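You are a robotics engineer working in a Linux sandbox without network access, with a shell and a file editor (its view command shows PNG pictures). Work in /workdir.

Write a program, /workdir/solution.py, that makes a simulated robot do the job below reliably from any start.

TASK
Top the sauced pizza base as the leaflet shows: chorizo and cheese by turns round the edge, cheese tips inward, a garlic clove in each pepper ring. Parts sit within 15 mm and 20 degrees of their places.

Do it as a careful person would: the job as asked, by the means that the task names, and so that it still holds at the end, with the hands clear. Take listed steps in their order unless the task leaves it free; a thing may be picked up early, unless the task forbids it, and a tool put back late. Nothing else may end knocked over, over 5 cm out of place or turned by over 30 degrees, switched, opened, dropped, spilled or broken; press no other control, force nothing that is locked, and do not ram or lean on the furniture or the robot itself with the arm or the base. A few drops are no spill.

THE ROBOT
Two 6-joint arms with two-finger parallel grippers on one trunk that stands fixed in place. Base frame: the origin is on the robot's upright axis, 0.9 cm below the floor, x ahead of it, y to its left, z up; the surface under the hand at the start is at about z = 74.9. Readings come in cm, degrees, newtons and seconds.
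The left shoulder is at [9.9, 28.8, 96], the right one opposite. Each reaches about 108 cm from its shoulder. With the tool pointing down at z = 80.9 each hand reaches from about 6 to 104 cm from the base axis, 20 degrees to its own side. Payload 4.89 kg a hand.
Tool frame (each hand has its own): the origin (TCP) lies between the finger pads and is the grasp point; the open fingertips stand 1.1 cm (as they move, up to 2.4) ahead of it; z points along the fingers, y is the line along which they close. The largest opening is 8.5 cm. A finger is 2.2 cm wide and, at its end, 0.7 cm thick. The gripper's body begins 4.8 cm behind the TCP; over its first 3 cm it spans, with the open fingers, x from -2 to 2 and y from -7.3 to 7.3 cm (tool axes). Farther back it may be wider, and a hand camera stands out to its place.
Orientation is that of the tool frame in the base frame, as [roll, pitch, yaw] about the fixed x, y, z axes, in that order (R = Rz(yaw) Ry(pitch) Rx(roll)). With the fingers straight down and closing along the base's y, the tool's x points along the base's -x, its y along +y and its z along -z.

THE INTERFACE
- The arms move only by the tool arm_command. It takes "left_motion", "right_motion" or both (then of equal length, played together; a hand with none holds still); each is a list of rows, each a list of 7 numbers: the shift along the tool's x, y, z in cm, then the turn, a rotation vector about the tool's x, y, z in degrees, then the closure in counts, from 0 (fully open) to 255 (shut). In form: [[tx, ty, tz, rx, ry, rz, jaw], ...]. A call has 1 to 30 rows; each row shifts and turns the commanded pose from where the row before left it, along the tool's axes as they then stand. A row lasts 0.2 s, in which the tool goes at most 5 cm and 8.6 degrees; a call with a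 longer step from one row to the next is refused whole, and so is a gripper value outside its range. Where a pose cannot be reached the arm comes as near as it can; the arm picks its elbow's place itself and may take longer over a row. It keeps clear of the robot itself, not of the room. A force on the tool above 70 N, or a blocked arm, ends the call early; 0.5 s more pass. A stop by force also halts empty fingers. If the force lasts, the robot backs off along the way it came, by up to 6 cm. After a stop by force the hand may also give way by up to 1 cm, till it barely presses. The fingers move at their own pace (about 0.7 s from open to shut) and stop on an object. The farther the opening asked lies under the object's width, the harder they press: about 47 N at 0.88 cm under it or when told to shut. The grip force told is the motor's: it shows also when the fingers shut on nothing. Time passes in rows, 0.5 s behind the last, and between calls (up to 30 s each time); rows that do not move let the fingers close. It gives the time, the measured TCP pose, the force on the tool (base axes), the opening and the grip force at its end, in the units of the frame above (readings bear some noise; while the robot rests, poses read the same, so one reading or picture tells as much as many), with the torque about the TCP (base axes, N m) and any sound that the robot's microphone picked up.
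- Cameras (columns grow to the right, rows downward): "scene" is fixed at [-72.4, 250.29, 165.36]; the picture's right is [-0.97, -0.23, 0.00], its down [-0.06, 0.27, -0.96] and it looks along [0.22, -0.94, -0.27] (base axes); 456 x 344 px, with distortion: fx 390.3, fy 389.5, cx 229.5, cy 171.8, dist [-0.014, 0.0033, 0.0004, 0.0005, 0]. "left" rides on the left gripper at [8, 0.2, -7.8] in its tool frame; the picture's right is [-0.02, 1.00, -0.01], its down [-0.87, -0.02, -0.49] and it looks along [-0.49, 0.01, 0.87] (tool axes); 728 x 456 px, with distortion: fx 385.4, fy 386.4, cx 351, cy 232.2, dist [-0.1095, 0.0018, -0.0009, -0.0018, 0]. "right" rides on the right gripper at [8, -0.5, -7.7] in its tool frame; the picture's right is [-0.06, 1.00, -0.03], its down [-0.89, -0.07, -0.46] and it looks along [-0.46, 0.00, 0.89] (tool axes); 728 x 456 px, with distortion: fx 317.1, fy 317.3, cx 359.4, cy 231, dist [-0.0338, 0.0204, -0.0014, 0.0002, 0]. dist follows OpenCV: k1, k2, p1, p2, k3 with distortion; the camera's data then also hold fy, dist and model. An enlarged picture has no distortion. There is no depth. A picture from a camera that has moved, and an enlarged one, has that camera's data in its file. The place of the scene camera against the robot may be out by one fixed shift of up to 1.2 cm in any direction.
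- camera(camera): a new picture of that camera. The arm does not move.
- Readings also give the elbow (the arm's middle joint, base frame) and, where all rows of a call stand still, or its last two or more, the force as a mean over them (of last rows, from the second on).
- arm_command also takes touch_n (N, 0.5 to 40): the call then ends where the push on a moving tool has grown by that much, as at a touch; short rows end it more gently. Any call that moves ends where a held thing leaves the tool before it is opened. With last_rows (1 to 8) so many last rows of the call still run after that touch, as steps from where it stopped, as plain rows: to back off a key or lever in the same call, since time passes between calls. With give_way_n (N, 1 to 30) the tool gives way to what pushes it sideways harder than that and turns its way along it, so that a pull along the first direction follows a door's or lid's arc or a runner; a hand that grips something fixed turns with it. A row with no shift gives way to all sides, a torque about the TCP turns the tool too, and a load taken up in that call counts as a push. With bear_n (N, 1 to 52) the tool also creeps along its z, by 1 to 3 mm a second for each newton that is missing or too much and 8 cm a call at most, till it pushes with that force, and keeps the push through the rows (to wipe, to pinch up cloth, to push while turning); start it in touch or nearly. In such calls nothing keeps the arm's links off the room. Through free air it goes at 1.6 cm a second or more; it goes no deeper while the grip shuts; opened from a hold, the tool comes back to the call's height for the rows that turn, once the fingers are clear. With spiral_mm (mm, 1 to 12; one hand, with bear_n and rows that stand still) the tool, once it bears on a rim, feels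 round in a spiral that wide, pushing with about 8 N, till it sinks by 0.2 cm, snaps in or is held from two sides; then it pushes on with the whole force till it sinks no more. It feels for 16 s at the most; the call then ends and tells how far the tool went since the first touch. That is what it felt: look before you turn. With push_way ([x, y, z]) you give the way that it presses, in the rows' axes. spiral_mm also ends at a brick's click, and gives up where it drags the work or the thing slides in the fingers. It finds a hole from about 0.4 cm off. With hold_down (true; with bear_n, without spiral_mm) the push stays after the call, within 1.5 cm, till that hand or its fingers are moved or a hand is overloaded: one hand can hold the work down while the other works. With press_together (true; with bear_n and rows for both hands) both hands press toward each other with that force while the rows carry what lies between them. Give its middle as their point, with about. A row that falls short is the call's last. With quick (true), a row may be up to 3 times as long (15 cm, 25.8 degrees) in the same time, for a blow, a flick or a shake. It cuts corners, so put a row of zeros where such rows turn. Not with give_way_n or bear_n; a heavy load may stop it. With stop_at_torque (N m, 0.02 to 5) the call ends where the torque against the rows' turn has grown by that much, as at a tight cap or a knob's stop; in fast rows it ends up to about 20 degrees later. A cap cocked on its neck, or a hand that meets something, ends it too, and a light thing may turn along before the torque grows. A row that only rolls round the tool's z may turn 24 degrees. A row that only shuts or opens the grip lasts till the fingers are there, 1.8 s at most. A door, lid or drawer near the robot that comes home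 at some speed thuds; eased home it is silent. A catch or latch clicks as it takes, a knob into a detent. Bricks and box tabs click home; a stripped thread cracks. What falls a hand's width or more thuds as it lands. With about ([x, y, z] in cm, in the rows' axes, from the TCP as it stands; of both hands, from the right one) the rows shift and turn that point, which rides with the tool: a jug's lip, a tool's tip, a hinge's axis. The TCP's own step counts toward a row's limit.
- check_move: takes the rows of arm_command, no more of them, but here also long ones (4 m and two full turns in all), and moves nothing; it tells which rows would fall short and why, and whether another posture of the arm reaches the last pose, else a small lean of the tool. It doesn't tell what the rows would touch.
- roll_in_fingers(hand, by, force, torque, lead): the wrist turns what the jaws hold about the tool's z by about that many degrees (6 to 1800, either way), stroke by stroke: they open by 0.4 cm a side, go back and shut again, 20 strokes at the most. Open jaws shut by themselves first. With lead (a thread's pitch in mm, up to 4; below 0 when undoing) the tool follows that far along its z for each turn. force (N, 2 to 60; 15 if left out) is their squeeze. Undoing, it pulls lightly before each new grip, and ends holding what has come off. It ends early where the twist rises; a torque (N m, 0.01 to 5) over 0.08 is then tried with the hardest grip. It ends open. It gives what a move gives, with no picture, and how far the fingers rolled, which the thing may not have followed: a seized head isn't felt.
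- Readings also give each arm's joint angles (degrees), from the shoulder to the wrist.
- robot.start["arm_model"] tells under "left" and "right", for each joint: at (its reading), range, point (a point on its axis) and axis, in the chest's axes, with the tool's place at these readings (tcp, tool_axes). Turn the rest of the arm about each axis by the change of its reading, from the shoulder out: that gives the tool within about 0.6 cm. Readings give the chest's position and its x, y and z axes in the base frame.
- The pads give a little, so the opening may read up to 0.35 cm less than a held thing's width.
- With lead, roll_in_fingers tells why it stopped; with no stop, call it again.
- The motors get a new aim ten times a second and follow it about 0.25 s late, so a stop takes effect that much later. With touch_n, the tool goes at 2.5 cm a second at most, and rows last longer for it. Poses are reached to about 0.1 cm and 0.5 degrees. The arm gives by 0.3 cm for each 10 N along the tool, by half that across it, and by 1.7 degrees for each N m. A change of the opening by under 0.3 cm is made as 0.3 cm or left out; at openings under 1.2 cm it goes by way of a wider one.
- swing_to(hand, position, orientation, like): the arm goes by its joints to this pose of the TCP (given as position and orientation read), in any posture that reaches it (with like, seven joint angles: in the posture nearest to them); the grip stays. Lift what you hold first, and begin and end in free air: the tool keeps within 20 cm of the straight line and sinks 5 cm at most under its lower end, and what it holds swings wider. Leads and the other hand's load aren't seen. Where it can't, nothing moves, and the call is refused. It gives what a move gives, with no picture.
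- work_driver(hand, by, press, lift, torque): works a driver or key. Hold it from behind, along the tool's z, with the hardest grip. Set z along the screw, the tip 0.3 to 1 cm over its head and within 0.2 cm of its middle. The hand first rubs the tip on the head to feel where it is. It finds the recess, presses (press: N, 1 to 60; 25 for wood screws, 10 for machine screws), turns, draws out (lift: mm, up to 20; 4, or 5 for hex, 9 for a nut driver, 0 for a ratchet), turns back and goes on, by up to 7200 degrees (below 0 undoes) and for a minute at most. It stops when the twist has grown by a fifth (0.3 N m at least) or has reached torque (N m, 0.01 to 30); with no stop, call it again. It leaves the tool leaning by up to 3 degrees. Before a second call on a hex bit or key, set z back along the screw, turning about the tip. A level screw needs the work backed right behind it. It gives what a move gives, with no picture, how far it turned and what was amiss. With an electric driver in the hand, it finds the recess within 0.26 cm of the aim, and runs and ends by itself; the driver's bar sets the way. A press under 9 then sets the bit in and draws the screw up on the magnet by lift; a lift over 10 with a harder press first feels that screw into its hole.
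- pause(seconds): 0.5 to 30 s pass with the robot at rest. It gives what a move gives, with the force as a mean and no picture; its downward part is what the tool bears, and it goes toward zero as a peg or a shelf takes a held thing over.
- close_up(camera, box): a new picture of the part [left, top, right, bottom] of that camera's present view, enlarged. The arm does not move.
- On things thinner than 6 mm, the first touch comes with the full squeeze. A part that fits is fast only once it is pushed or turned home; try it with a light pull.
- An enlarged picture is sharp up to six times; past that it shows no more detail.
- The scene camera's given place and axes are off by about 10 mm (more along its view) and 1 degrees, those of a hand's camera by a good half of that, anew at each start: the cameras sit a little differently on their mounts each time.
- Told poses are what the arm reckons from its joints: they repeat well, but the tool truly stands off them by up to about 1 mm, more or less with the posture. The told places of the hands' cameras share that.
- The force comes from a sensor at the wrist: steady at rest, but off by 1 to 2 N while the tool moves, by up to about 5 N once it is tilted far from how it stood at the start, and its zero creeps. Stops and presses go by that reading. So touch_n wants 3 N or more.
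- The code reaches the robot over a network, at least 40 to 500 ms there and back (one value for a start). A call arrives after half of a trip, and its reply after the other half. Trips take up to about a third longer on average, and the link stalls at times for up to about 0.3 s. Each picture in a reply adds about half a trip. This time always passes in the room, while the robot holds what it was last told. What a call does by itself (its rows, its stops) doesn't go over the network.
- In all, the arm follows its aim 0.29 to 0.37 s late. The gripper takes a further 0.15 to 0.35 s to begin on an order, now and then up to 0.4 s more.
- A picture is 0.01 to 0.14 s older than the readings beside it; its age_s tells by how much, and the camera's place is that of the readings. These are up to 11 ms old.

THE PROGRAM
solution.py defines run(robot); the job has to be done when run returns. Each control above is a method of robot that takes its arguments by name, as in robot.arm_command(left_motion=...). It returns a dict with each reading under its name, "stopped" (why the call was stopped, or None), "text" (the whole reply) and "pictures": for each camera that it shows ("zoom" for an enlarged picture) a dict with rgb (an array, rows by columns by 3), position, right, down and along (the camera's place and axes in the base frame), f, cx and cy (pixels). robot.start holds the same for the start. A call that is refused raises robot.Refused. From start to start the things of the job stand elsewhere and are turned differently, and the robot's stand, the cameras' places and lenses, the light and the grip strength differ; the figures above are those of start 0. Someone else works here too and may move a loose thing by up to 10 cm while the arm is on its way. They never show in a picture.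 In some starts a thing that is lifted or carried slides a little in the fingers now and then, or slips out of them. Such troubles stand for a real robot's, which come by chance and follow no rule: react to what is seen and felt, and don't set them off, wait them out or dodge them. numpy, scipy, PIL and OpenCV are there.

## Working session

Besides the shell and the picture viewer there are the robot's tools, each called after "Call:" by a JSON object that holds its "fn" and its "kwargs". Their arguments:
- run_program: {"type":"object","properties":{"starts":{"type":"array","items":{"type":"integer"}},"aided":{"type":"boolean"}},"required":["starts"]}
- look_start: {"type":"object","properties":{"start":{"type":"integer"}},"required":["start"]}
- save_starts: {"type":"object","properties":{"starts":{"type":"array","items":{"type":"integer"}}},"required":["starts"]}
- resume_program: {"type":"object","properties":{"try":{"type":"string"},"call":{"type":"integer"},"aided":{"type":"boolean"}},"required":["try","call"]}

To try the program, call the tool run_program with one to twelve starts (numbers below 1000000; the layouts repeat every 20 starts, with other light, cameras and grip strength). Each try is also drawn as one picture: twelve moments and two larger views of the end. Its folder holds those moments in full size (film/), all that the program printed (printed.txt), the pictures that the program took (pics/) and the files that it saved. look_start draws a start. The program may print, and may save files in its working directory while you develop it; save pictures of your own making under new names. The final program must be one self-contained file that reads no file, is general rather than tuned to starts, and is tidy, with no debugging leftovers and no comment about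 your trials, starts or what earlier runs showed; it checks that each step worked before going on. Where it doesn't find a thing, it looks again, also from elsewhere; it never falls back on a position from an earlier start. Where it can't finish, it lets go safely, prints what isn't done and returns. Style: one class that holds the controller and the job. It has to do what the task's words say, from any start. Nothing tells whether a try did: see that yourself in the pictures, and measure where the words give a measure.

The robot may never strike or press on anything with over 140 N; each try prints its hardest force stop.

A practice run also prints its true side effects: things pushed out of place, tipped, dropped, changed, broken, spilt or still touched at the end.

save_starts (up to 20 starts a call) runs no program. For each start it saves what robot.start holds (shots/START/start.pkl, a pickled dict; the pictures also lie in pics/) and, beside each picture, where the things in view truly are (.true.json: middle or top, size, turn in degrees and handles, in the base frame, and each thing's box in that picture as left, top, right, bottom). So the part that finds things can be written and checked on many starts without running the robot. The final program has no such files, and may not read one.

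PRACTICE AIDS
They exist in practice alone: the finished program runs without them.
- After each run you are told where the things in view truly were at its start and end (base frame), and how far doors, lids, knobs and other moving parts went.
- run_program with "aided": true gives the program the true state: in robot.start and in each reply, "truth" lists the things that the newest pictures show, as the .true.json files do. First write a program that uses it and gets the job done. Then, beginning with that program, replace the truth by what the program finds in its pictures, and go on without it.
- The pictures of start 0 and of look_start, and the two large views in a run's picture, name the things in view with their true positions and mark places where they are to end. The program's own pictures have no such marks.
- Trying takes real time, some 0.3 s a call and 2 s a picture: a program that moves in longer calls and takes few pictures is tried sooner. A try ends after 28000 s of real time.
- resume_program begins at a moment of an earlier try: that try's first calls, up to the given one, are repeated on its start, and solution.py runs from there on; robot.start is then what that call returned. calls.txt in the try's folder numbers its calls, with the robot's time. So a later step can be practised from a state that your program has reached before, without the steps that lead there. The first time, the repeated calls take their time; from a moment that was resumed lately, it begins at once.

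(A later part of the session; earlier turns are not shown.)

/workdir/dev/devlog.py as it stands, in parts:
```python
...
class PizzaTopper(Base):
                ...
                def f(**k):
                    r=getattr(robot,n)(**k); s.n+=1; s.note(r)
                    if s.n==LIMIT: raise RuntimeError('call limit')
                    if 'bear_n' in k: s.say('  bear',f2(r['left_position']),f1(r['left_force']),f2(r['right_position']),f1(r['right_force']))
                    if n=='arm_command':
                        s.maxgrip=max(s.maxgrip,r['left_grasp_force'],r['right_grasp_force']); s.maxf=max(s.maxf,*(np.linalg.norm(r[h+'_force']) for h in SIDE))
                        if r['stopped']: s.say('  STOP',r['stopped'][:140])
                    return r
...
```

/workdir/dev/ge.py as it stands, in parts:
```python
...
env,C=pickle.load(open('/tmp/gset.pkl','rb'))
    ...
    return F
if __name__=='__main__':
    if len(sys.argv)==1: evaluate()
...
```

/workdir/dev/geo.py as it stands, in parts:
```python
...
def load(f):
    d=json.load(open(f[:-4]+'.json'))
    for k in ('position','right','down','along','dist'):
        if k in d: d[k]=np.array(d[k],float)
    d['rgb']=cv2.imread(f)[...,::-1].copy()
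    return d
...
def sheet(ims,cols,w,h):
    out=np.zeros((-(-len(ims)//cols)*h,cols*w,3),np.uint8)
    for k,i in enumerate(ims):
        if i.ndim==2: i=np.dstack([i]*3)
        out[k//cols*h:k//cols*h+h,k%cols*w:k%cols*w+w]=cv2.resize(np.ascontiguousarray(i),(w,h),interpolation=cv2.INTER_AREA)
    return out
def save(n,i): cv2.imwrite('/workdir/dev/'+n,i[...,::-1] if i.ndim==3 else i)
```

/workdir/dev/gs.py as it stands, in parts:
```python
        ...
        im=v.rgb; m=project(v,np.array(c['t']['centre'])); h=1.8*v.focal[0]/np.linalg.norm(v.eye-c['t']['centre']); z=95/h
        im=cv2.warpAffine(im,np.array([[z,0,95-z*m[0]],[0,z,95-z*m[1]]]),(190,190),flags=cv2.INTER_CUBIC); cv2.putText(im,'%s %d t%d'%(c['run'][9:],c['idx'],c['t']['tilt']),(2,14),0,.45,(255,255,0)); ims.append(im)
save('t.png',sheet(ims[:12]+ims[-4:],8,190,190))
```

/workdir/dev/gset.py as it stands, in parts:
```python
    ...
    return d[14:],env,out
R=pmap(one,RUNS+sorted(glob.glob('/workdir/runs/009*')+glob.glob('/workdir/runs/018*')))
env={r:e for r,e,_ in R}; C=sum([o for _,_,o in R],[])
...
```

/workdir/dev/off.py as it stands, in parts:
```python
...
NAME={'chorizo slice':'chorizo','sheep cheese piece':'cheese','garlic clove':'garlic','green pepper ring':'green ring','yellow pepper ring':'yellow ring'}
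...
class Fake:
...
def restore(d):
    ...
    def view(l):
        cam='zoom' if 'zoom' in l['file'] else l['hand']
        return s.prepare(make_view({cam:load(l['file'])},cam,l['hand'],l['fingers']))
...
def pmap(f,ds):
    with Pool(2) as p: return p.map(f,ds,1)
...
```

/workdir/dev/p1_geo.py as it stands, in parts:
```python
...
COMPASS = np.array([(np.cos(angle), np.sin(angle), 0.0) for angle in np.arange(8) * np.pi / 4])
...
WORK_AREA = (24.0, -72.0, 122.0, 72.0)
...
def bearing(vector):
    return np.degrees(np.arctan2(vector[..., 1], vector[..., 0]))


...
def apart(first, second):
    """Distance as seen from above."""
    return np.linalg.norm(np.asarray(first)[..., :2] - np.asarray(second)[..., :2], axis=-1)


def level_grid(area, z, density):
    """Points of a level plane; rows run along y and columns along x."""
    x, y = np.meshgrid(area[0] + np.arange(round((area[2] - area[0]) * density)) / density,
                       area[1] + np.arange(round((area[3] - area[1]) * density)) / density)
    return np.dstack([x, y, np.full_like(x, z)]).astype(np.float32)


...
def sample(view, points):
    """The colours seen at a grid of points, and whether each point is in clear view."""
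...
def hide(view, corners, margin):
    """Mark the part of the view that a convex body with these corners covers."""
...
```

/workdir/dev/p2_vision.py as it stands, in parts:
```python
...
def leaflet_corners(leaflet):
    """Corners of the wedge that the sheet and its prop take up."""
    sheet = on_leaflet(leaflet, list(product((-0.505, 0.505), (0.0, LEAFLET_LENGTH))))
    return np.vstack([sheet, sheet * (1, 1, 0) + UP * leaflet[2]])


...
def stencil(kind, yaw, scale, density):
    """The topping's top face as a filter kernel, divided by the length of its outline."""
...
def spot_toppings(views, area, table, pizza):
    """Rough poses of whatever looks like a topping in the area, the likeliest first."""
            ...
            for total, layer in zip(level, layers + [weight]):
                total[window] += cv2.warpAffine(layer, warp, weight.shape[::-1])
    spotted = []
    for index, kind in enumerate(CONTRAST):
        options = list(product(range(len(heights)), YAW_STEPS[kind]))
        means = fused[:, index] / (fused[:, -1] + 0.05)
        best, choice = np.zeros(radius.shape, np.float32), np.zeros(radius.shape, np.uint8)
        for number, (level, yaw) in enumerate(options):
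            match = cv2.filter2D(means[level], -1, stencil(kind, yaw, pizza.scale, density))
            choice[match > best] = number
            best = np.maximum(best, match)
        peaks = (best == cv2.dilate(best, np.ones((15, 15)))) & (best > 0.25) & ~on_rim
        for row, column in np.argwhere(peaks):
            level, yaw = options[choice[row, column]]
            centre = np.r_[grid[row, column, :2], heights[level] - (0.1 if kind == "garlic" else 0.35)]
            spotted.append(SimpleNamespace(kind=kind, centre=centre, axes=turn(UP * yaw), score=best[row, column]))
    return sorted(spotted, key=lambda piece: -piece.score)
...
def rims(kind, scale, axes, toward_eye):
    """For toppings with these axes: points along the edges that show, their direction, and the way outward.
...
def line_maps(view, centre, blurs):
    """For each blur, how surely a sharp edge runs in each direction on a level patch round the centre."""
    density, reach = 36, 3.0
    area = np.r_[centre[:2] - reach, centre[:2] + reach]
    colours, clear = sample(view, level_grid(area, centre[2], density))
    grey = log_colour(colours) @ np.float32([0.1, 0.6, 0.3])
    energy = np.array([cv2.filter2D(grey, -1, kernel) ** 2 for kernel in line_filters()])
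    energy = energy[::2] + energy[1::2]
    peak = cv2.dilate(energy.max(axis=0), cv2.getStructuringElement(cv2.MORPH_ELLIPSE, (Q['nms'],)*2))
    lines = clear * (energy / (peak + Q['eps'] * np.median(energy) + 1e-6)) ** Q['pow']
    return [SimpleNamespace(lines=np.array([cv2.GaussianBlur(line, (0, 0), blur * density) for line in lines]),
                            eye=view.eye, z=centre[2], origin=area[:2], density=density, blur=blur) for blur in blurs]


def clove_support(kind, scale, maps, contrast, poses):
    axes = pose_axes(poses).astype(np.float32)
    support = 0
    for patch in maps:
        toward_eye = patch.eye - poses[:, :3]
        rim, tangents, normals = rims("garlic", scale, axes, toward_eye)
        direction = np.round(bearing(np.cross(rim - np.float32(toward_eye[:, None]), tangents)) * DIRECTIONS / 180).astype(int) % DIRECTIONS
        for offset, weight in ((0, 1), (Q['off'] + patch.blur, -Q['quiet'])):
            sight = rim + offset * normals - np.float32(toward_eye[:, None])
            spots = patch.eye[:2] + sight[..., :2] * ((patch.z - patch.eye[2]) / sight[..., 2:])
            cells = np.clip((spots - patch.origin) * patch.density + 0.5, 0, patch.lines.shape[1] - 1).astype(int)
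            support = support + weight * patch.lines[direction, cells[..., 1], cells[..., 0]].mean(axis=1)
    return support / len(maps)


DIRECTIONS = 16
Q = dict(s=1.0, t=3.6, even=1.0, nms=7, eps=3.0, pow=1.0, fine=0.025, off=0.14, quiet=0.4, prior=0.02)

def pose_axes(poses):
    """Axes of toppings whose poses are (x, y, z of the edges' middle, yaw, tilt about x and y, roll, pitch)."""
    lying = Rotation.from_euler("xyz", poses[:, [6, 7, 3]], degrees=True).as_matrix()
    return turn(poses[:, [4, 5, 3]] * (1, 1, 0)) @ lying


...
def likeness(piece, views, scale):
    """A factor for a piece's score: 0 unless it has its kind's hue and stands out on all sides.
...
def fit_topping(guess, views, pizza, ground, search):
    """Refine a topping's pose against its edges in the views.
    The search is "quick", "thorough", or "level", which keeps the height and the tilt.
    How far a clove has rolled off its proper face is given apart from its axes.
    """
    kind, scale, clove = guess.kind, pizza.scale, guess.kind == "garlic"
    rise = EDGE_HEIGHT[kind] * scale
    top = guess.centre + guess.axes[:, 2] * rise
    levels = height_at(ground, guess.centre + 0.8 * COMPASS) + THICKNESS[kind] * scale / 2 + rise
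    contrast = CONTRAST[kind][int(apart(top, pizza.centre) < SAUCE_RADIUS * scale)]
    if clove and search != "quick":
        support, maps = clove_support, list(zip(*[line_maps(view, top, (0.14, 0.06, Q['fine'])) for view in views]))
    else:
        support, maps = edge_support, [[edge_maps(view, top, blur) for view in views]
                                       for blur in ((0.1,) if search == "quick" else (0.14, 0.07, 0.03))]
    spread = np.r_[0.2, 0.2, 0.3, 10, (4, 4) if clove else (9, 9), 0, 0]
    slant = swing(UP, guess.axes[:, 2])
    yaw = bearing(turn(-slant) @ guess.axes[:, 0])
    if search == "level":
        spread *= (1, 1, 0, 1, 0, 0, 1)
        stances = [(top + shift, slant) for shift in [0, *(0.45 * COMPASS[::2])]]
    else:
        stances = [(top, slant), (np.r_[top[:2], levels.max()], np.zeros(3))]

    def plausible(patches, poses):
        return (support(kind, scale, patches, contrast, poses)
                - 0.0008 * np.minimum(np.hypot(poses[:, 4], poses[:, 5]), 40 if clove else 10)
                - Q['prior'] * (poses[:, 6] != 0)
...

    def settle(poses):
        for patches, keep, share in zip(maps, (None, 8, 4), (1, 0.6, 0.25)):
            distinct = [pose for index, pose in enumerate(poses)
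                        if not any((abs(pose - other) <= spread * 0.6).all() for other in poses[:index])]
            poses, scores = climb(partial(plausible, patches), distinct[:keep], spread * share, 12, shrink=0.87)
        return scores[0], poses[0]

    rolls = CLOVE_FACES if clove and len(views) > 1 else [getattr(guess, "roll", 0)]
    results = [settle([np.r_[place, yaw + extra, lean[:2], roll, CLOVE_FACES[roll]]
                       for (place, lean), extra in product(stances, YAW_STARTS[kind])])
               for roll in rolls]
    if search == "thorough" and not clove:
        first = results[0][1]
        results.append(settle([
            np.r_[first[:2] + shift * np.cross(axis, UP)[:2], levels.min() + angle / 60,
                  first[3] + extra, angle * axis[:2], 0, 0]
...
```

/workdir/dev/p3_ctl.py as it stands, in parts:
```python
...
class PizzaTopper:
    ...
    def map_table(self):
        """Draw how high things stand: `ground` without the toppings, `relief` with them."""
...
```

```bash
cd /workdir/dev; sed -i 's/spread \*= (1, 1, 0, 1, 0, 0, 1)/spread[[2, 4, 5]] = 0/' p2_vision.py
cat > gr.py <<'E'
from ge import *
I=[i for i,c in enumerate(C) if c['t'] and c['t']['tilt']>20 and len(c['views'])>1]
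N=[i for i,c in enumerate(C) if not c['t'] and len(c['views'])>1]
P=[i for i,c in enumerate(C) if c['t'] and c['t']['tilt']<20 and c['search']=='thorough']
try: N,P=pickle.load(open('/tmp/hard.pkl','rb'))
except Exception:
    with Pool(2) as p: FN=p.map(one,N,4); FP=p.map(one,P,4)
    N=[i for i,f in sorted(zip(N,FN),key=lambda x:-x[1].score) if f.score<.3][:10]
    P=[i for i,f in sorted(zip(P,FP),key=lambda x:x[1].score)][:8]+[i for i,f in sorted(zip(P,FP),key=lambda x:x[1].all[0][0]-max(s for s,_ in x[1].all[1:]))][:8]
    pickle.dump((N,P),open('/tmp/hard.pkl','wb'))
def margin(f,t):
    j={0:0,83:1,168:2,167:2,107:3}.get(round(t['tilt']),0); S=[s for s,_ in f.all]; return S[j]-max(S[:j]+S[j+1:])
for a in sys.argv[1:] or ['']:
    old=dict(Q); Q.update(eval('dict(%s)'%a)); print('==',a)
    with Pool(2) as p: F=p.map(one,I,1); FN=p.map(one,N,1); FP=p.map(one,P,1)
    print(' rolled margin',np.sort([margin(f,C[i]['t']) for i,f in zip(I,F)])[:7],'score',np.sort([f.score for f in F])[:4],'raw',np.sort([f.raw for f in F])[:3])
    print(' upright margin',np.sort([margin(f,C[i]['t']) for i,f in zip(P,FP)])[:7],'score',np.sort([f.score for f in FP])[:4],'raw',np.sort([f.raw for f in FP])[:3])
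    print(' ghosts',np.sort([f.score for f in FN])[-4:],'raw',np.sort([f.raw for f in FN])[-4:])
    Q.update(old)
E
time python3 gr.py "" "quiet=0" "quiet=.7" "nms=11,eps=5" "eps=8" "s=1.3" "eps=1.5" "t=2.8"| cut -c1-165
```

```text
== 
 rolled margin [0.   0.01 0.02 0.02 0.02 0.03 0.04] score [0.23 0.23 0.25 0.27] raw [0.34 0.35 0.36]
 upright margin [0.05 0.06 0.07 0.07 0.08 0.08 0.08] score [0.28 0.28 0.29 0.3 ] raw [0.4 0.4 0.4]
 ghosts [0.19 0.2  0.2  0.22] raw [0.3  0.31 0.31 0.32]
== quiet=0
 rolled margin [0.02 0.03 0.03 0.04 0.04 0.05 0.05] score [0.28 0.29 0.31 0.33] raw [0.42 0.43 0.44]
 upright margin [0.05 0.06 0.07 0.07 0.08 0.08 0.08] score [0.32 0.33 0.34 0.34] raw [0.46 0.47 0.47]
 ghosts [0.26 0.28 0.32 0.33] raw [0.36 0.37 0.37 0.38]
== quiet=.7
 rolled margin [-0.    0.01  0.01  0.02  0.02  0.03  0.05] score [0.19 0.21 0.21 0.23] raw [0.28 0.3  0.3 ]
 upright margin [0.06 0.06 0.07 0.08 0.09 0.09 0.09] score [0.25 0.26 0.26 0.26] raw [0.35 0.35 0.36]
 ghosts [0.17 0.17 0.18 0.21] raw [0.27 0.27 0.27 0.28]
== nms=11,eps=5
 rolled margin [0.   0.   0.02 0.04 0.04 0.04 0.04] score [0.22 0.22 0.23 0.24] raw [0.32 0.32 0.33]
 upright margin [0.06 0.06 0.06 0.08 0.08 0.08 0.09] score [0.25 0.26 0.26 0.26] raw [0.35 0.35 0.36]
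 ghosts [0.18 0.18 0.2  0.2 ] raw [0.28 0.28 0.28 0.29]
== eps=8
 rolled margin [0.   0.01 0.03 0.03 0.03 0.05 0.05] score [0.23 0.23 0.26 0.27] raw [0.34 0.35 0.36]
 upright margin [0.05 0.06 0.08 0.08 0.09 0.09 0.09] score [0.28 0.28 0.29 0.3 ] raw [0.39 0.4  0.4 ]
 ghosts [0.19 0.2  0.2  0.2 ] raw [0.29 0.29 0.29 0.3 ]
== s=1.3
 rolled margin [-0.02  0.    0.    0.01  0.02  0.02  0.02] score [0.25 0.27 0.27 0.3 ] raw [0.39 0.39 0.4 ]
 upright margin [0.05 0.06 0.06 0.06 0.07 0.07 0.08] score [0.3  0.3  0.31 0.31] raw [0.42 0.43 0.43]
 ghosts [0.2  0.23 0.23 0.27] raw [0.31 0.33 0.34 0.35]
== eps=1.5
 rolled margin [-0.    0.02  0.02  0.03  0.03  0.03  0.05] score [0.24 0.24 0.25 0.27] raw [0.35 0.35 0.36]
 upright margin [0.08 0.08 0.08 0.09 0.09 0.09 0.1 ] score [0.28 0.28 0.29 0.3 ] raw [0.4  0.41 0.41]
 ghosts [0.2  0.2  0.21 0.24] raw [0.3  0.31 0.32 0.33]
== t=2.8
 rolled margin [-0.    0.01  0.02  0.03  0.03  0.05  0.05] score [0.23 0.24 0.27 0.28] raw [0.34 0.36 0.37]
 upright margin [0.06 0.06 0.06 0.07 0.07 0.08 0.08] score [0.28 0.29 0.29 0.3 ] raw [0.4 0.4 0.4]
 ghosts [0.19 0.2  0.21 0.21] raw [0.31 0.31 0.33 0.33]
real	2m28.672s
user	4m26.272s
sys	0m2.571s
```

```bash
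cd /workdir/dev; python3 - <<'E'
s=open('p2_vision.py').read()
a=s.index("def clove_support"); b=s.index("DIRECTIONS = 16")
s=s[:a]+'''def clove_support(kind, scale, maps, contrast, poses):
    axes = pose_axes(poses).astype(np.float32)
    support = 0
    for patch in maps:
        toward_eye = patch.eye - poses[:, :3]
        rim, tangents, _ = rims("garlic", scale, axes, toward_eye)
        sight = rim - np.float32(toward_eye[:, None])
        direction = np.round(bearing(np.cross(sight, tangents)) * DIRECTIONS / 180).astype(int) % DIRECTIONS
        spots = patch.eye[:2] + sight[..., :2] * ((patch.z - patch.eye[2]) / sight[..., 2:])
        cells = np.clip((spots - patch.origin) * patch.density + 0.5, 0, patch.lines.shape[1] - 1).astype(int)
        arcs = patch.lines[direction, cells[..., 1], cells[..., 0]].reshape(len(poses), Q['arcs'], -1).mean(axis=2)
        support = support + ((arcs + Q['c']) ** Q['p']).mean(axis=1) ** (1 / Q['p']) - Q['c']
    return support / len(maps)


'''+s[b:]
s=s.replace("off=0.14, quiet=0.4, prior=0.02","arcs=8, c=0.0, p=1.0, prior=0.0").replace("eps=3.0","eps=8.0")
open('p2_vision.py','w').write(s)
E
time python3 gr.py "" "p=.5" "p=-1,c=.15" "p=.5,arcs=16" "p=.5,s=.8" "p=.5,eps=16" "p=.5,t=4.5" "p=.5,even=.6" "p=.5,fine=.018"| cut -c1-165
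```

```text
== 
 rolled margin [0.01 0.03 0.03 0.04 0.04 0.05 0.06] score [0.28 0.29 0.32 0.34] raw [0.43 0.44 0.44]
 upright margin [0.03 0.05 0.05 0.06 0.06 0.07 0.07] score [0.32 0.32 0.33 0.34] raw [0.45 0.47 0.47]
 ghosts [0.25 0.25 0.3  0.32] raw [0.35 0.35 0.37 0.39]
== p=.5
 rolled margin [0.01 0.03 0.03 0.04 0.05 0.06 0.06] score [0.28 0.29 0.31 0.32] raw [0.42 0.42 0.44]
 upright margin [0.03 0.04 0.05 0.06 0.06 0.07 0.08] score [0.31 0.31 0.33 0.33] raw [0.44 0.45 0.46]
 ghosts [0.21 0.23 0.29 0.31] raw [0.3  0.3  0.33 0.35]
== p=-1,c=.15
 rolled margin [0.02 0.02 0.04 0.04 0.05 0.06 0.07] score [0.26 0.26 0.29 0.31] raw [0.38 0.41 0.41]
 upright margin [0.   0.07 0.07 0.07 0.08 0.09 0.09] score [0.3  0.31 0.31 0.31] raw [0.43 0.43 0.43]
 ghosts [0.17 0.19 0.24 0.28] raw [0.25 0.25 0.29 0.32]
== p=.5,arcs=16
 rolled margin [0.01 0.02 0.03 0.04 0.05 0.05 0.06] score [0.27 0.28 0.31 0.32] raw [0.4  0.41 0.42]
 upright margin [0.04 0.05 0.07 0.07 0.08 0.08 0.09] score [0.3  0.31 0.32 0.33] raw [0.44 0.45 0.45]
 ghosts [0.21 0.22 0.28 0.29] raw [0.29 0.29 0.32 0.33]
== p=.5,s=.8
 rolled margin [0.03 0.04 0.05 0.05 0.05 0.06 0.08] score [0.26 0.26 0.28 0.3 ] raw [0.38 0.39 0.4 ]
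 upright margin [0.02 0.06 0.07 0.08 0.09 0.09 0.09] score [0.29 0.29 0.3  0.31] raw [0.41 0.42 0.42]
 ghosts [0.21 0.22 0.26 0.27] raw [0.28 0.29 0.3  0.31]
== p=.5,eps=16
 rolled margin [0.01 0.03 0.04 0.04 0.04 0.05 0.06] score [0.27 0.27 0.3  0.33] raw [0.39 0.42 0.42]
 upright margin [0.04 0.04 0.05 0.06 0.07 0.07 0.08] score [0.3  0.3  0.32 0.32] raw [0.43 0.43 0.44]
 ghosts [0.21 0.22 0.26 0.29] raw [0.28 0.28 0.3  0.33]
== p=.5,t=4.5
 rolled margin [0.01 0.03 0.03 0.04 0.05 0.06 0.06] score [0.27 0.28 0.31 0.32] raw [0.39 0.43 0.43]
 upright margin [0.03 0.05 0.06 0.06 0.07 0.08 0.08] score [0.31 0.32 0.32 0.32] raw [0.44 0.45 0.45]
 ghosts [0.22 0.22 0.29 0.3 ] raw [0.3  0.3  0.33 0.35]
== p=.5,even=.6
 rolled margin [0.02 0.04 0.06 0.06 0.06 0.06 0.08] score [0.27 0.3  0.32 0.33] raw [0.42 0.43 0.45]
 upright margin [0.05 0.08 0.08 0.09 0.09 0.09 0.09] score [0.33 0.33 0.35 0.35] raw [0.46 0.47 0.48]
 ghosts [0.2  0.21 0.29 0.3 ] raw [0.28 0.29 0.33 0.35]
== p=.5,fine=.018
 rolled margin [0.02 0.04 0.04 0.04 0.05 0.05 0.06] score [0.29 0.29 0.32 0.34] raw [0.43 0.44 0.45]
 upright margin [0.04 0.04 0.05 0.05 0.06 0.08 0.09] score [0.32 0.33 0.35 0.35] raw [0.46 0.48 0.49]
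 ghosts [0.23 0.24 0.3  0.32] raw [0.31 0.31 0.35 0.37]
real	1m21.120s
user	2m31.463s
sys	0m2.198s
```

```bash
cd /workdir/dev; sed -i "s/^Q = .*/Q = dict(s=0.9, t=3.6, even=0.6, nms=7, eps=8.0, pow=1.0, fine=0.022, arcs=8, c=0.15, p=-1.0, prior=0.0)/" p2_vision.py; python3 gr.py | cut -c1-170; grep -H -A1 "search" ../runs/018_start*/log.txt | grep -v "^--" | cut -c9-260 | head -50; ls ../runs | tr '\n' ' '
```

```text
== 
 rolled margin [0.02 0.06 0.06 0.07 0.08 0.1  0.11] score [0.25 0.27 0.29 0.3 ] raw [0.39 0.41 0.41]
 upright margin [0.06 0.1  0.11 0.11 0.11 0.12 0.12] score [0.32 0.32 0.33 0.33] raw [0.43 0.46 0.47]
 ghosts [0.16 0.17 0.24 0.25] raw [0.23 0.24 0.28 0.29]
018_start1/log.txt:[266/104] !! search
018_start1/log.txt-[299/120] STOCK che(81,-26)0.75 cho(56,-8)0.69 cho(52,6)0.68 che(92,-26)0.66 cho(51,25)0.65 cho(81,15)0.63 che(87,-45)0.61 cho(82,33)0.61 che(82,-54)0.57 che(106,-33)0.53 cho(65,25)0.52 che(50,-15)0.46 gar(99,-38)0.17 gar(54,-24)0.14
018_start1/log.txt:[336/130] !! search
018_start1/log.txt-[369/146] STOCK che(81,-26)0.74 cho(51,25)0.69 cho(56,-8)0.68 cho(52,6)0.68 cho(81,15)0.68 cho(82,33)0.67 cho(65,24)0.64 che(92,-26)0.64 che(87,-45)0.61 che(82,-54)0.59 che(106,-33)0.51 che(50,-15)0.50 gar(54,-21)0.24
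018_start1/log.txt:[383/150] !! search
018_start1/log.txt-[416/166] STOCK che(81,-26)0.75 cho(51,25)0.71 cho(52,6)0.68 che(92,-26)0.67 cho(81,15)0.66 cho(82,33)0.64 cho(56,-8)0.64 che(82,-54)0.60 che(87,-45)0.60 cho(65,24)0.55 che(106,-33)0.53 che(50,-15)0.53 cho(91,-24)0.16
018_start1/log.txt:[416/166] !! search
018_start1/log.txt-[449/182] STOCK che(81,-26)0.75 cho(56,-8)0.69 cho(52,6)0.68 che(92,-26)0.66 cho(51,25)0.64 cho(81,15)0.63 che(87,-45)0.61 cho(82,33)0.59 che(82,-54)0.57 che(106,-33)0.53 cho(65,24)0.51 che(50,-15)0.47 gar(78,15)0.08
018_start1/log.txt:[454/184] !! search
018_start1/log.txt-[487/200] STOCK che(81,-26)0.73 cho(51,25)0.70 cho(56,-8)0.67 cho(81,15)0.67 cho(52,6)0.67 cho(82,33)0.66 cho(65,24)0.63 che(92,-26)0.63 che(87,-45)0.61 che(82,-54)0.59 che(106,-33)0.51 che(50,-15)0.47 che(64,28)0.16
018_start1/log.txt:[492/202] !! search
018_start1/log.txt-[525/218] STOCK che(81,-26)0.75 cho(51,25)0.71 cho(52,6)0.68 cho(81,15)0.67 che(92,-26)0.65 cho(82,33)0.64 cho(56,-8)0.63 che(87,-45)0.61 che(82,-54)0.60 cho(65,24)0.55 che(106,-33)0.52 che(50,-15)0.52
018_start1/log.txt:[771/306] !! search
018_start1/log.txt-[804/322] STOCK 
018_start1/log.txt:[804/322] !! search
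018_start1/log.txt-[837/338] STOCK 
018_start1/log.txt:[837/338] !! search
018_start1/log.txt-[870/354] STOCK 
018_start1/log.txt:[870/354] !! search
018_start1/log.txt-[903/370] STOCK 
018_start1/log.txt:[907/372] !! search
018_start1/log.txt-[940/388] STOCK 
018_start1/log.txt:[940/388] !! search
018_start1/log.txt-[950/392] Traceback (most recent call last):
018_start1/log.txt:    self.search()
018_start1/log.txt-    ~~~~~~~~~~~^^
018_start1/log.txt:  File "solution.py", line 1657, in search
018_start1/log.txt:    def search(s): s.event('search'); super().search()
018_start1/log.txt-                                      ~~~~~~~~~~~~~~^^
018_start1/log.txt:  File "solution.py", line 1501, in search
018_start1/log.txt:    self.take_stock(self.sweep(SWEEP_SHIFTS[self.searches % len(SWEEP_SHIFTS)]))
018_start1/log.txt-                    ~~~~~~~~~~^^^^^^^^^^^^^^^^^^^^^^^^^^^^^^^^^^^^^^^^^^^^^^^^^
018_start13/log.txt:[105/46] !! search
018_start13/log.txt-[138/62] STOCK yel(78,-21)0.66 gre(75,56)0.58 yel(82,32)0.57 che(73,-15)0.76 cho(101,35)0.75 cho(72,27)0.72 che(62,-31)0.71 cho(54,30)0.70 gar(90,40)0.69 gar(89,35)0.69 cho(57,23)0.67 cho(77,41)0.64 che(58,-13)0.63 che(77,-39)0.60 c
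018_start16/log.txt:[263/101] !! search
018_start16/log.txt-[296/117] STOCK cho(51,31)0.75 cho(47,43)0.72 che(84,-28)0.71 cho(84,32)0.71 cho(65,45)0.71 cho(86,41)0.66 cho(58,30)0.57 gar(97,39)0.55 che(82,-36)0.54 yel(74,10)0.23 che(104,-13)0.52 che(73,-37)0.50 che(49,-9)0.49 che(99,-21)0.45 
018_start16/log.txt:[656/231] !! search
018_start16/log.txt-[689/247] STOCK gar(97,38)0.53 che(104,-13)0.51 che(73,-37)0.49 che(49,-9)0.47 che(99,-21)0.44 gar(76,-6)0.11 gar(79,-5)0.22 gar(73,-6)0.20 che(59,47)0.15
018_start16/log.txt:[742/265] !! search
018_start16/log.txt-[775/281] STOCK yel(74,10)0.25 gar(97,38)0.53 che(104,-13)0.52 che(99,-21)0.45 che(75,-6)0.17
018_start16/log.txt:[790/287] !! search
018_start16/log.txt-[823/303] STOCK gar(97,38)0.55 yel(74,10)0.23 che(104,-13)0.52 che(99,-21)0.45 gar(76,-6)0.08 cho(76,10)0.16
018_start16/log.txt:[838/309] !! search
018_start16/log.txt-[871/325] STOCK yel(74,10)0.24 gar(97,38)0.53 che(105,-13)0.52 che(99,-21)0.44 che(76,-5)0.24 gar(80,-5)0.22 gar(73,-6)0.17 che(59,47)0.15
018_start16/log.txt:[890/332] !! search
018_start16/log.txt-[923/348] STOCK yel(74,10)0.24 gar(97,38)0.53 che(105,-13)0.48 che(99,-21)0.44 che(75,-5)0.15
018_start2/log.txt:[270/103] !! search
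018_start2/log.txt-[303/119] STOCK che(61,-28)0.72 cho(82,21)0.71 che(71,-50)0.69 che(32,-36)0.68 che(43,-32)0.67 che(41,-20)0.67 che(64,-56)0.65 cho(78,36)0.64 cho(78,16)0.61 cho(62,15)0.56 cho(56,10)0.53 cho(44,2)0.46 che(26,63)0.24 che(101,12)0.17 c
018_start2/log.txt:[315/125] !! search
018_start2/log.txt-[348/141] STOCK che(71,-50)0.73 cho(44,2)0.73 che(61,-28)0.71 cho(82,21)0.71 che(32,-36)0.69 cho(62,15)0.68 cho(78,36)0.68 che(43,-32)0.66 che(64,-56)0.65 che(41,-20)0.64 cho(78,16)0.61 cho(57,10)0.52
002_start1 003_start0 003_start2 004_start0 004_start1 004_start22 005_start0 005_start1 005_start3 005_start7 006_start0 007_start5 007_start6 008_start101 008_start107 008_start108 008_start109 008_start110 008_start111 008_start112 008_start114 008_start115 008_start116 008_start118 008_start119 009_start13 009_start2 009_start3 009_start4 010_start13 010_start2 010_start4 011_start13 011_start2 011_start3 011_start4 012_start13 013_start13 014_start13 014_start2 015_start13 016_start13 017_start13 018_start1 018_start13 018_start16 018_start19 018_start2 018_start4 018_start5 018_start7 
```

```bash
cd /workdir/dev; cat > sw.py <<'E'
from off import *
import re
def sweeps(d):
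    "index ranges of the sweeps in a run"
    out=[list(range(12))]
    try: L=open(d+'/log.txt').read()
    except Exception: return out
    out+=[list(range(int(a),int(b))) for a,b in re.findall(r'/(\d+)\] !! search\s*\n\[\d+/(\d+)\] STOCK',L)]
    return out
def truths(s,I):
    T=[]
    for i in I:
        for t in s.log[i].get('truth') or []:
            if t['name'] in NAME and not any(u['name']==t['name'] and apart(u['centre'],t['centre'])<.5 for u in T): T.append(t)
    return T
SETS=[(d,I) for d in sorted(glob.glob('/workdir/runs/018*')) for I in sweeps(d)[:4]]
if __name__=='__main__':
  ims=[]
  for d,I in SETS:
    if d[-2:] not in('t1','t2','t7') or I[0]==0: continue
    s=restore(d); V=[s.view(s.log[i]) for i in I]
    for t in truths(s,I):
        c=np.array(t['centre'])
        if 'garlic' in t['name'] and apart(c,s.pizza.centre)>15:
            for v in sorted((v for v in V if sample(v,(c+COMPASS)[None])[1].mean()>.6),key=lambda v:np.linalg.norm(v.eye-c))[:3]:
                im=sample(v,level_grid(np.r_[c[:2]-4,c[:2]+4],c[2],20))[0].astype(np.uint8); cv2.putText(im,'%s %d t%d'%(d[23:],I[0],t['tilt']),(2,14),0,.45,(255,255,0)); ims.append(im)
  save('t.png',sheet(ims,9,160,160))
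E
python3 sw.py
```

```text
(no output)
```

View /workdir/dev/t.png

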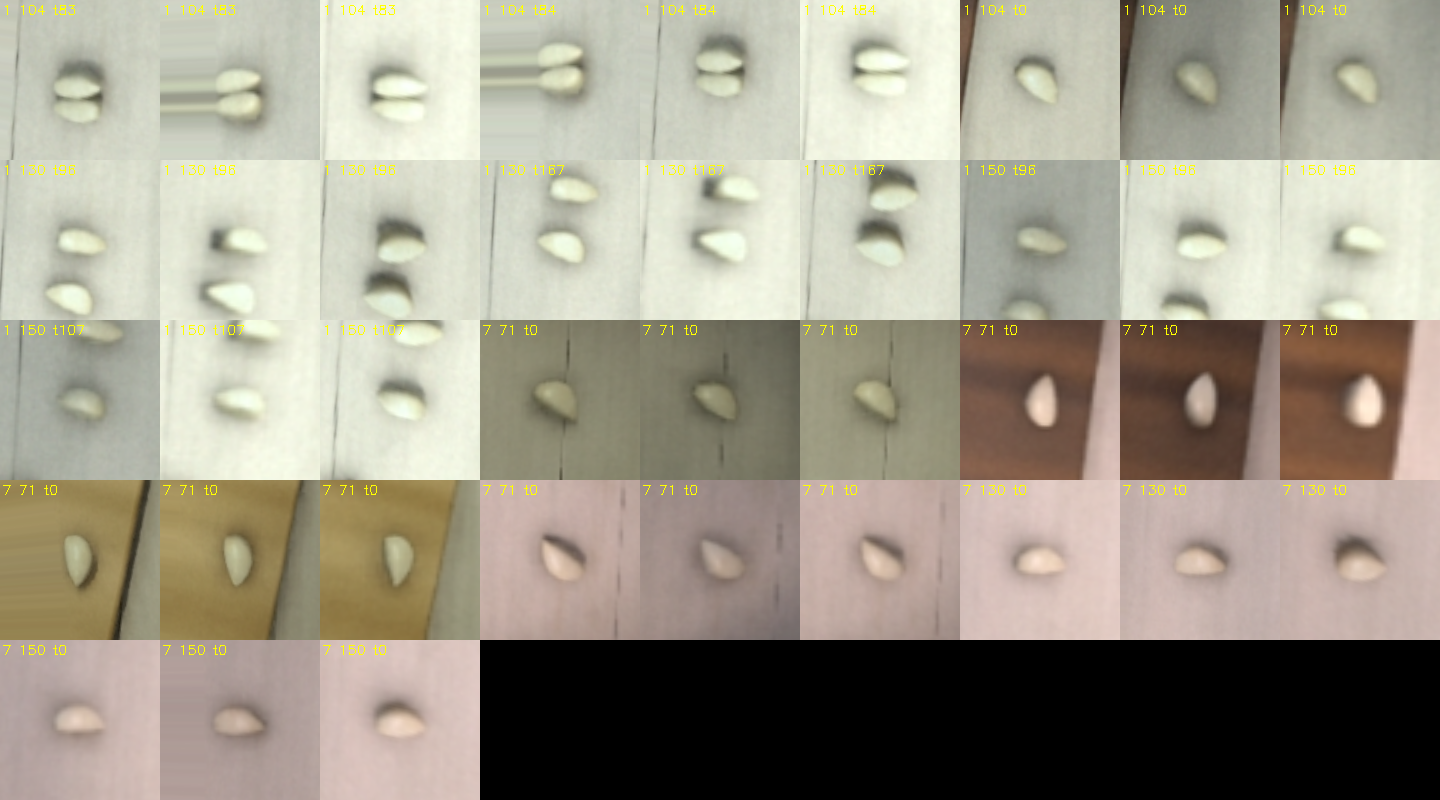

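```bash
cd /workdir/dev; cat > sw2.py <<'E'
from sw import *
def one(a):
    d,I=a; s=restore(d); V=[s.view(s.log[i]) for i in I]; s.loose=[]; s.places=[]; s.map_table()
    for v in V: hide(v,leaflet_corners(s.leaflet),.3)
    G=[g for g in spot_toppings(V,WORK_AREA,s.ground.min(),s.pizza) if g.kind=='garlic']; out=[]
    T=[t for t in truths(s,I) if 'garlic' in t['name']]; A=truths(s,I)
    def st(g):
        N=sorted((v for v in V if sample(v,(g.centre+COMPASS)[None])[1].mean()>.6),key=lambda v:np.linalg.norm(v.eye-g.centre))[:3]
        if not N: return g.score,0,0,0
        p=fit_topping(g,N,s.pizza,s.ground,'quick'); return g.score,likeness(g,N,s.pizza.scale),p.raw,p.score
    for t in T:
        if apart(t['centre'],s.pizza.centre)<15: continue
        g=[g for g in G if apart(g.centre,t['centre'])<.8]
        r=st(g[0]) if g else (0,0,0,0)
        if r[3]<.45: out.append('  T(%.0f,%.0f)t%.0f'%(*t['centre'][:2],t['tilt'])+' spot %.2f like %.2f raw %.2f score %.2f'%r)
    X=[g for g in G if not any(apart(g.centre,t['centre'])<3.2 for t in A) and apart(g.centre,s.pizza.centre)>15]
    return '%s %d  false n=%d '%(d[18:],I[0],len(X))+' '.join('(%.0f,%.0f)%.2f/%.2f'%(*g.centre[:2],g.score,st(g)[3]) for g in X[:5])+'\n'+'\n'.join(out)
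for r in pmap(one,SETS): print(r.rstrip())
E
time python3 sw2.py | cut -c1-170
```

```text
start1 0  false n=298 (92,72)0.53/0.06 (95,72)0.48/0.06 (99,72)0.46/0.08 (96,64)0.43/0.00 (33,69)0.42/0.14
  T(92,37)t83 spot 0.37 like 0.36 raw 0.37 score 0.14
  T(92,32)t0 spot 0.48 like 0.57 raw 0.51 score 0.31
  T(89,-20)t0 spot 0.47 like 0.56 raw 0.45 score 0.23
  T(99,-38)t0 spot 0.40 like 0.54 raw 0.42 score 0.20
start1 104  false n=241 (34,57)0.43/0.10 (29,1)0.42/0.00 (66,62)0.41/0.00 (32,-30)0.41/0.00 (91,64)0.40/0.00
  T(54,-24)t83 spot 0.00 like 0.00 raw 0.00 score 0.00
  T(54,-23)t84 spot 0.36 like 0.62 raw 0.41 score 0.29
  T(99,-38)t0 spot 0.39 like 0.67 raw 0.51 score 0.35
start1 130  false n=357 (27,-13)0.53/0.00 (27,15)0.52/0.00 (92,72)0.50/0.07 (81,-72)0.48/0.00 (28,13)0.47/0.00
  T(54,-24)t96 spot 0.27 like 0.42 raw 0.39 score 0.20
  T(54,-22)t167 spot 0.34 like 0.59 raw 0.40 score 0.23
start1 150  false n=300 (93,72)0.48/0.07 (95,63)0.47/0.00 (101,72)0.44/0.09 (33,69)0.44/0.14 (98,72)0.43/0.09
  T(54,-24)t96 spot 0.00 like 0.00 raw 0.00 score 0.00
  T(54,-21)t107 spot 0.00 like 0.00 raw 0.00 score 0.00
start13 0  false n=285 (90,-23)0.68/0.53 (65,72)0.60/0.00 (28,-29)0.58/0.00 (58,72)0.56/0.00 (63,72)0.53/0.00
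start13 46  false n=196 (31,0)0.54/0.00 (30,-2)0.46/0.00 (31,-4)0.45/0.12 (31,26)0.43/0.00 (31,8)0.42/0.00
start16 0  false n=262 (83,-13)0.85/0.75 (56,72)0.63/0.05 (38,72)0.59/0.00 (28,-28)0.52/0.00 (59,72)0.49/0.04
  T(98,39)t0 spot 0.68 like 0.74 raw 0.60 score 0.44
start16 101  false n=156 (98,-64)0.45/0.00 (40,-59)0.42/0.10 (76,-5)0.40/0.21 (38,-37)0.40/0.07 (38,-41)0.40/0.06
start16 231  false n=275 (55,72)0.64/0.06 (26,-35)0.55/0.00 (24,-10)0.55/0.00 (58,72)0.53/0.00 (26,-16)0.51/0.00
start16 265  false n=260 (56,72)0.63/0.04 (38,72)0.55/0.00 (28,-29)0.53/0.00 (96,-58)0.50/0.00 (59,72)0.49/0.04
start19 0  false n=354 (96,42)0.73/0.56 (99,-28)0.69/0.53 (93,-72)0.56/0.00 (81,72)0.54/0.00 (79,72)0.48/0.00
start2 0  false n=186 (92,-37)0.60/0.47 (29,-72)0.52/0.06 (33,-72)0.51/0.09 (26,-72)0.49/0.10 (89,59)0.48/0.00
start2 103  false n=200 (105,-30)0.45/0.00 (90,61)0.42/0.00 (93,59)0.41/0.00 (78,12)0.40/0.15 (94,60)0.40/0.00
start2 125  false n=200 (40,60)0.48/0.00 (39,59)0.47/0.00 (86,61)0.46/0.00 (26,-72)0.42/0.09 (24,-72)0.41/0.07
start2 141  false n=190 (29,-72)0.55/0.07 (26,-72)0.51/0.10 (33,-72)0.49/0.09 (105,-30)0.47/0.00 (89,59)0.45/0.00
start4 0  false n=267 (80,-21)0.79/0.75 (24,49)0.58/0.06 (25,11)0.52/0.00 (97,-65)0.49/0.00 (26,6)0.47/0.00
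start4 114  false n=208 (96,-51)0.47/0.00 (97,-61)0.46/0.00 (29,1)0.46/0.00 (71,36)0.44/0.00 (72,36)0.43/0.00
start4 136  false n=291 (24,49)0.59/0.06 (24,14)0.54/0.00 (24,18)0.53/0.00 (26,9)0.49/0.00 (24,10)0.48/0.00
start4 234  false n=291 (24,49)0.53/0.06 (96,-55)0.51/0.00 (25,11)0.50/0.00 (26,6)0.48/0.00 (28,3)0.46/0.00
start5 0  false n=286 (85,-32)0.79/0.74 (87,19)0.61/0.36 (24,-3)0.50/0.00 (74,72)0.47/0.00 (90,68)0.46/0.00
  T(94,-29)t0 spot 0.45 like 0.61 raw 0.53 score 0.31
start5 105  false n=193 (71,-17)0.45/0.26 (73,-17)0.45/0.13 (73,18)0.41/0.00 (47,66)0.41/0.00 (91,72)0.41/0.00
  T(42,2)t0 spot 0.45 like 0.66 raw 0.45 score 0.30
start7 0  false n=236 (59,72)0.56/0.00 (57,72)0.56/0.00 (87,72)0.55/0.00 (24,-35)0.52/0.08 (54,72)0.49/0.00
  T(88,26)t0 spot 0.47 like 0.71 raw 0.54 score 0.37
start7 71  false n=172 (107,-22)0.41/0.00 (98,19)0.41/0.13 (105,19)0.40/0.00 (45,36)0.40/0.15 (91,65)0.39/0.00
  T(88,26)t0 spot 0.45 like 0.70 raw 0.50 score 0.34
  T(89,-29)t0 spot 0.46 like 0.66 raw 0.55 score 0.38
start7 130  false n=208 (57,72)0.54/0.00 (93,72)0.53/0.07 (66,72)0.53/0.00 (54,72)0.51/0.00 (63,72)0.51/0.00
  T(43,-18)t0 spot 0.30 like 0.56 raw 0.40 score 0.22
start7 150  false n=227 (57,72)0.56/0.00 (55,72)0.54/0.00 (66,72)0.54/0.00 (24,-35)0.51/0.08 (63,72)0.49/0.00
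  T(43,-18)t0 spot 0.36 like 0.60 raw 0.45 score 0.28
real	1m18.829s
user	2m28.406s
sys	0m1.185s
```

```bash
cd /workdir/dev; python3 - <<'E'
s=open('p2_vision.py').read()
s=s.replace("stencil(kind, yaw, pizza.scale, density))","stencil(kind, yaw, pizza.scale * (Q['core'] if kind == 'garlic' else 1), density))")
s=s.replace("prior=0.0)","prior=0.0, core=0.8, over=1.5, lq=1)")
s=s.replace('''    density, reach = 36, 3.0
''','''    density, reach = min(36, Q['over'] * view.focal[0] / np.linalg.norm(view.eye - centre)), 3.0
''')
s=s.replace('''    if clove and search != "quick":
        support, maps = clove_support, list(zip(*[line_maps(view, top, (0.14, 0.06, Q['fine'])) for view in views]))''','''    if clove and (search != "quick" or Q['lq']):
        support, maps = clove_support, list(zip(*[line_maps(view, top, (0.06,) if search == "quick" else (0.14, 0.06, Q['fine'])) for view in views]))''')
s=s.replace("if clove and len(views) > 1 else","if clove and len(views) > 1 and search != 'quick' else")
open('p2_vision.py','w').write(s)
E
cat > sw2.py <<'E'
from sw import *
def one(a):
    d,I=a; s=restore(d); V=[s.view(s.log[i]) for i in I]; s.loose=[]; s.places=[]; s.map_table()
    for v in V: hide(v,leaflet_corners(s.leaflet),.3)
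    G=[g for g in spot_toppings(V,WORK_AREA,s.ground.min(),s.pizza) if g.kind=='garlic']; out=[]
    A=truths(s,I); T=[t for t in A if 'garlic' in t['name']]; A=A+[t for t in s.T if t['name'] in NAME]
    def st(g):
        N=sorted((v for v in V if sample(v,(g.centre+COMPASS)[None])[1].mean()>.6),key=lambda v:np.linalg.norm(v.eye-g.centre))[:3]
        l=likeness(g,N,s.pizza.scale) if N else 0
        if l*g.score<.08: return g.score,l,0,0
        p=fit_topping(g,N,s.pizza,s.ground,'quick'); return g.score,l,p.raw,p.score
    for t in T:
        if apart(t['centre'],s.pizza.centre)<15: continue
        g=[g for g in G if apart(g.centre,t['centre'])<.8]
        out.append((*(st(g[0]) if g else (0,0,0,0)),*t['centre'][:2],t['tilt'],int(d[23:]),I[0]))
    X=[g for g in G if not any(apart(g.centre,t['centre'])<3.2 for t in A) and apart(g.centre,s.pizza.centre)>15]
    return out,[(*st(g),*g.centre[:2],0,int(d[23:]),I[0]) for g in X]
for a in sys.argv[1:] or ['']:
    old=dict(Q); Q.update(eval('dict(%s)'%a)); print('==',a)
    R=pmap(one,SETS); P=np.array(sum([r[0] for r in R],[])); N=np.array(sum([r[1] for r in R],[]))
    print('true: spot like raw score'); print(P[np.argsort(P[:,3])][:9]); print('false',len(N),[(t,int((N[:,0]*N[:,1]>t).sum())) for t in (.1,.13,.16)]); print(N[np.argsort(-N[:,3])][:9])
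    Q.update(old)
E
time python3 sw2.py "" "lq=0,core=.7"| cut -c1-170
```

```text
== 
true: spot like raw score
[[  0.58   0.45   0.38   0.17  91.6   37.4   83.     1.     0.  ]
 [  0.47   0.64   0.31   0.21  53.8  -22.8   84.     1.   104.  ]
 [  0.42   0.58   0.41   0.24  53.6  -20.6  107.     1.   150.  ]
 [  0.5    0.52   0.39   0.24  54.4  -24.2   96.     1.   150.  ]
 [  0.63   0.56   0.44   0.25  89.1  -19.6    0.     1.     0.  ]
 [  0.56   0.47   0.47   0.26  54.4  -24.2   96.     1.   130.  ]
 [  0.65   0.57   0.46   0.27  92.5   32.3    0.     1.     0.  ]
 [  0.49   0.72   0.37   0.27  53.9  -24.1   83.     1.   104.  ]
 [  0.57   0.59   0.48   0.29  53.8  -21.6  167.     1.   130.  ]]
false 6072 [(0.1, 933), (0.13, 355), (0.16, 146)]
[[  0.29   1.02   0.19   0.18  26.86   5.     0.     5.   105.  ]
 [  0.27   0.43   0.17   0.11  77.   -44.     0.     7.     0.  ]
 [  0.44   0.71   0.13   0.11  73.14   2.29   0.     4.   136.  ]
 [  0.47   0.72   0.14   0.1   69.14   1.14   0.     4.   136.  ]
 [  0.34   0.45   0.16   0.1   86.71   2.29   0.    16.   265.  ]
 [  0.33   0.62   0.15   0.1   73.29  33.57   0.     4.   114.  ]
 [  0.42   0.69   0.15   0.1   71.   -17.     0.     5.   105.  ]
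 [  0.3    0.27   0.16   0.1   80.    -4.57   0.     2.   125.  ]
 [  0.39   0.55   0.22   0.1   36.86 -51.43   0.     4.   114.  ]]
== lq=0,core=.7
true: spot like raw score
[[  0.61   0.45   0.35   0.1   91.6   37.4   83.     1.     0.  ]
 [  0.63   0.49   0.33   0.15  54.4  -24.2   96.     1.   130.  ]
 [  0.5    0.53   0.28   0.16  53.6  -20.6  107.     1.   150.  ]
 [  0.59   0.52   0.3    0.17  54.4  -24.2   96.     1.   150.  ]
 [  0.63   0.56   0.35   0.17  43.1  -17.6    0.     7.   130.  ]
 [  0.59   0.6    0.39   0.18  98.6  -37.9    0.     1.     0.  ]
 [  0.58   0.59   0.36   0.19  53.8  -21.6  167.     1.   130.  ]
 [  0.61   0.56   0.38   0.21  89.1  -19.6    0.     1.     0.  ]
 [  0.54   0.64   0.33   0.21  53.8  -22.8   84.     1.   104.  ]]
false 6230 [(0.1, 982), (0.13, 388), (0.16, 149)]
[[  0.37   0.32   0.33   0.29 101.14 -29.57   0.     2.     0.  ]
 [  0.35   0.68   0.35   0.28  69.71   1.57   0.     4.   234.  ]
 [  0.45   0.76   0.36   0.27  69.29   1.14   0.     4.   136.  ]
 [  0.41   0.59   0.39   0.26  71.43   1.57   0.     4.     0.  ]
 [  0.34   0.68   0.36   0.25  69.71   1.57   0.     4.     0.  ]
 [  0.42   0.96   0.26   0.25  27.     5.     0.     5.   105.  ]
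 [  0.39   0.57   0.38   0.25  71.57   1.57   0.     4.   234.  ]
 [  0.31   0.82   0.31   0.24  79.86  -5.57   0.    16.   231.  ]
 [  0.38   0.66   0.34   0.24  70.86 -17.     0.     5.   105.  ]]
real	4m47.566s
user	9m16.193s
sys	0m2.645s
```

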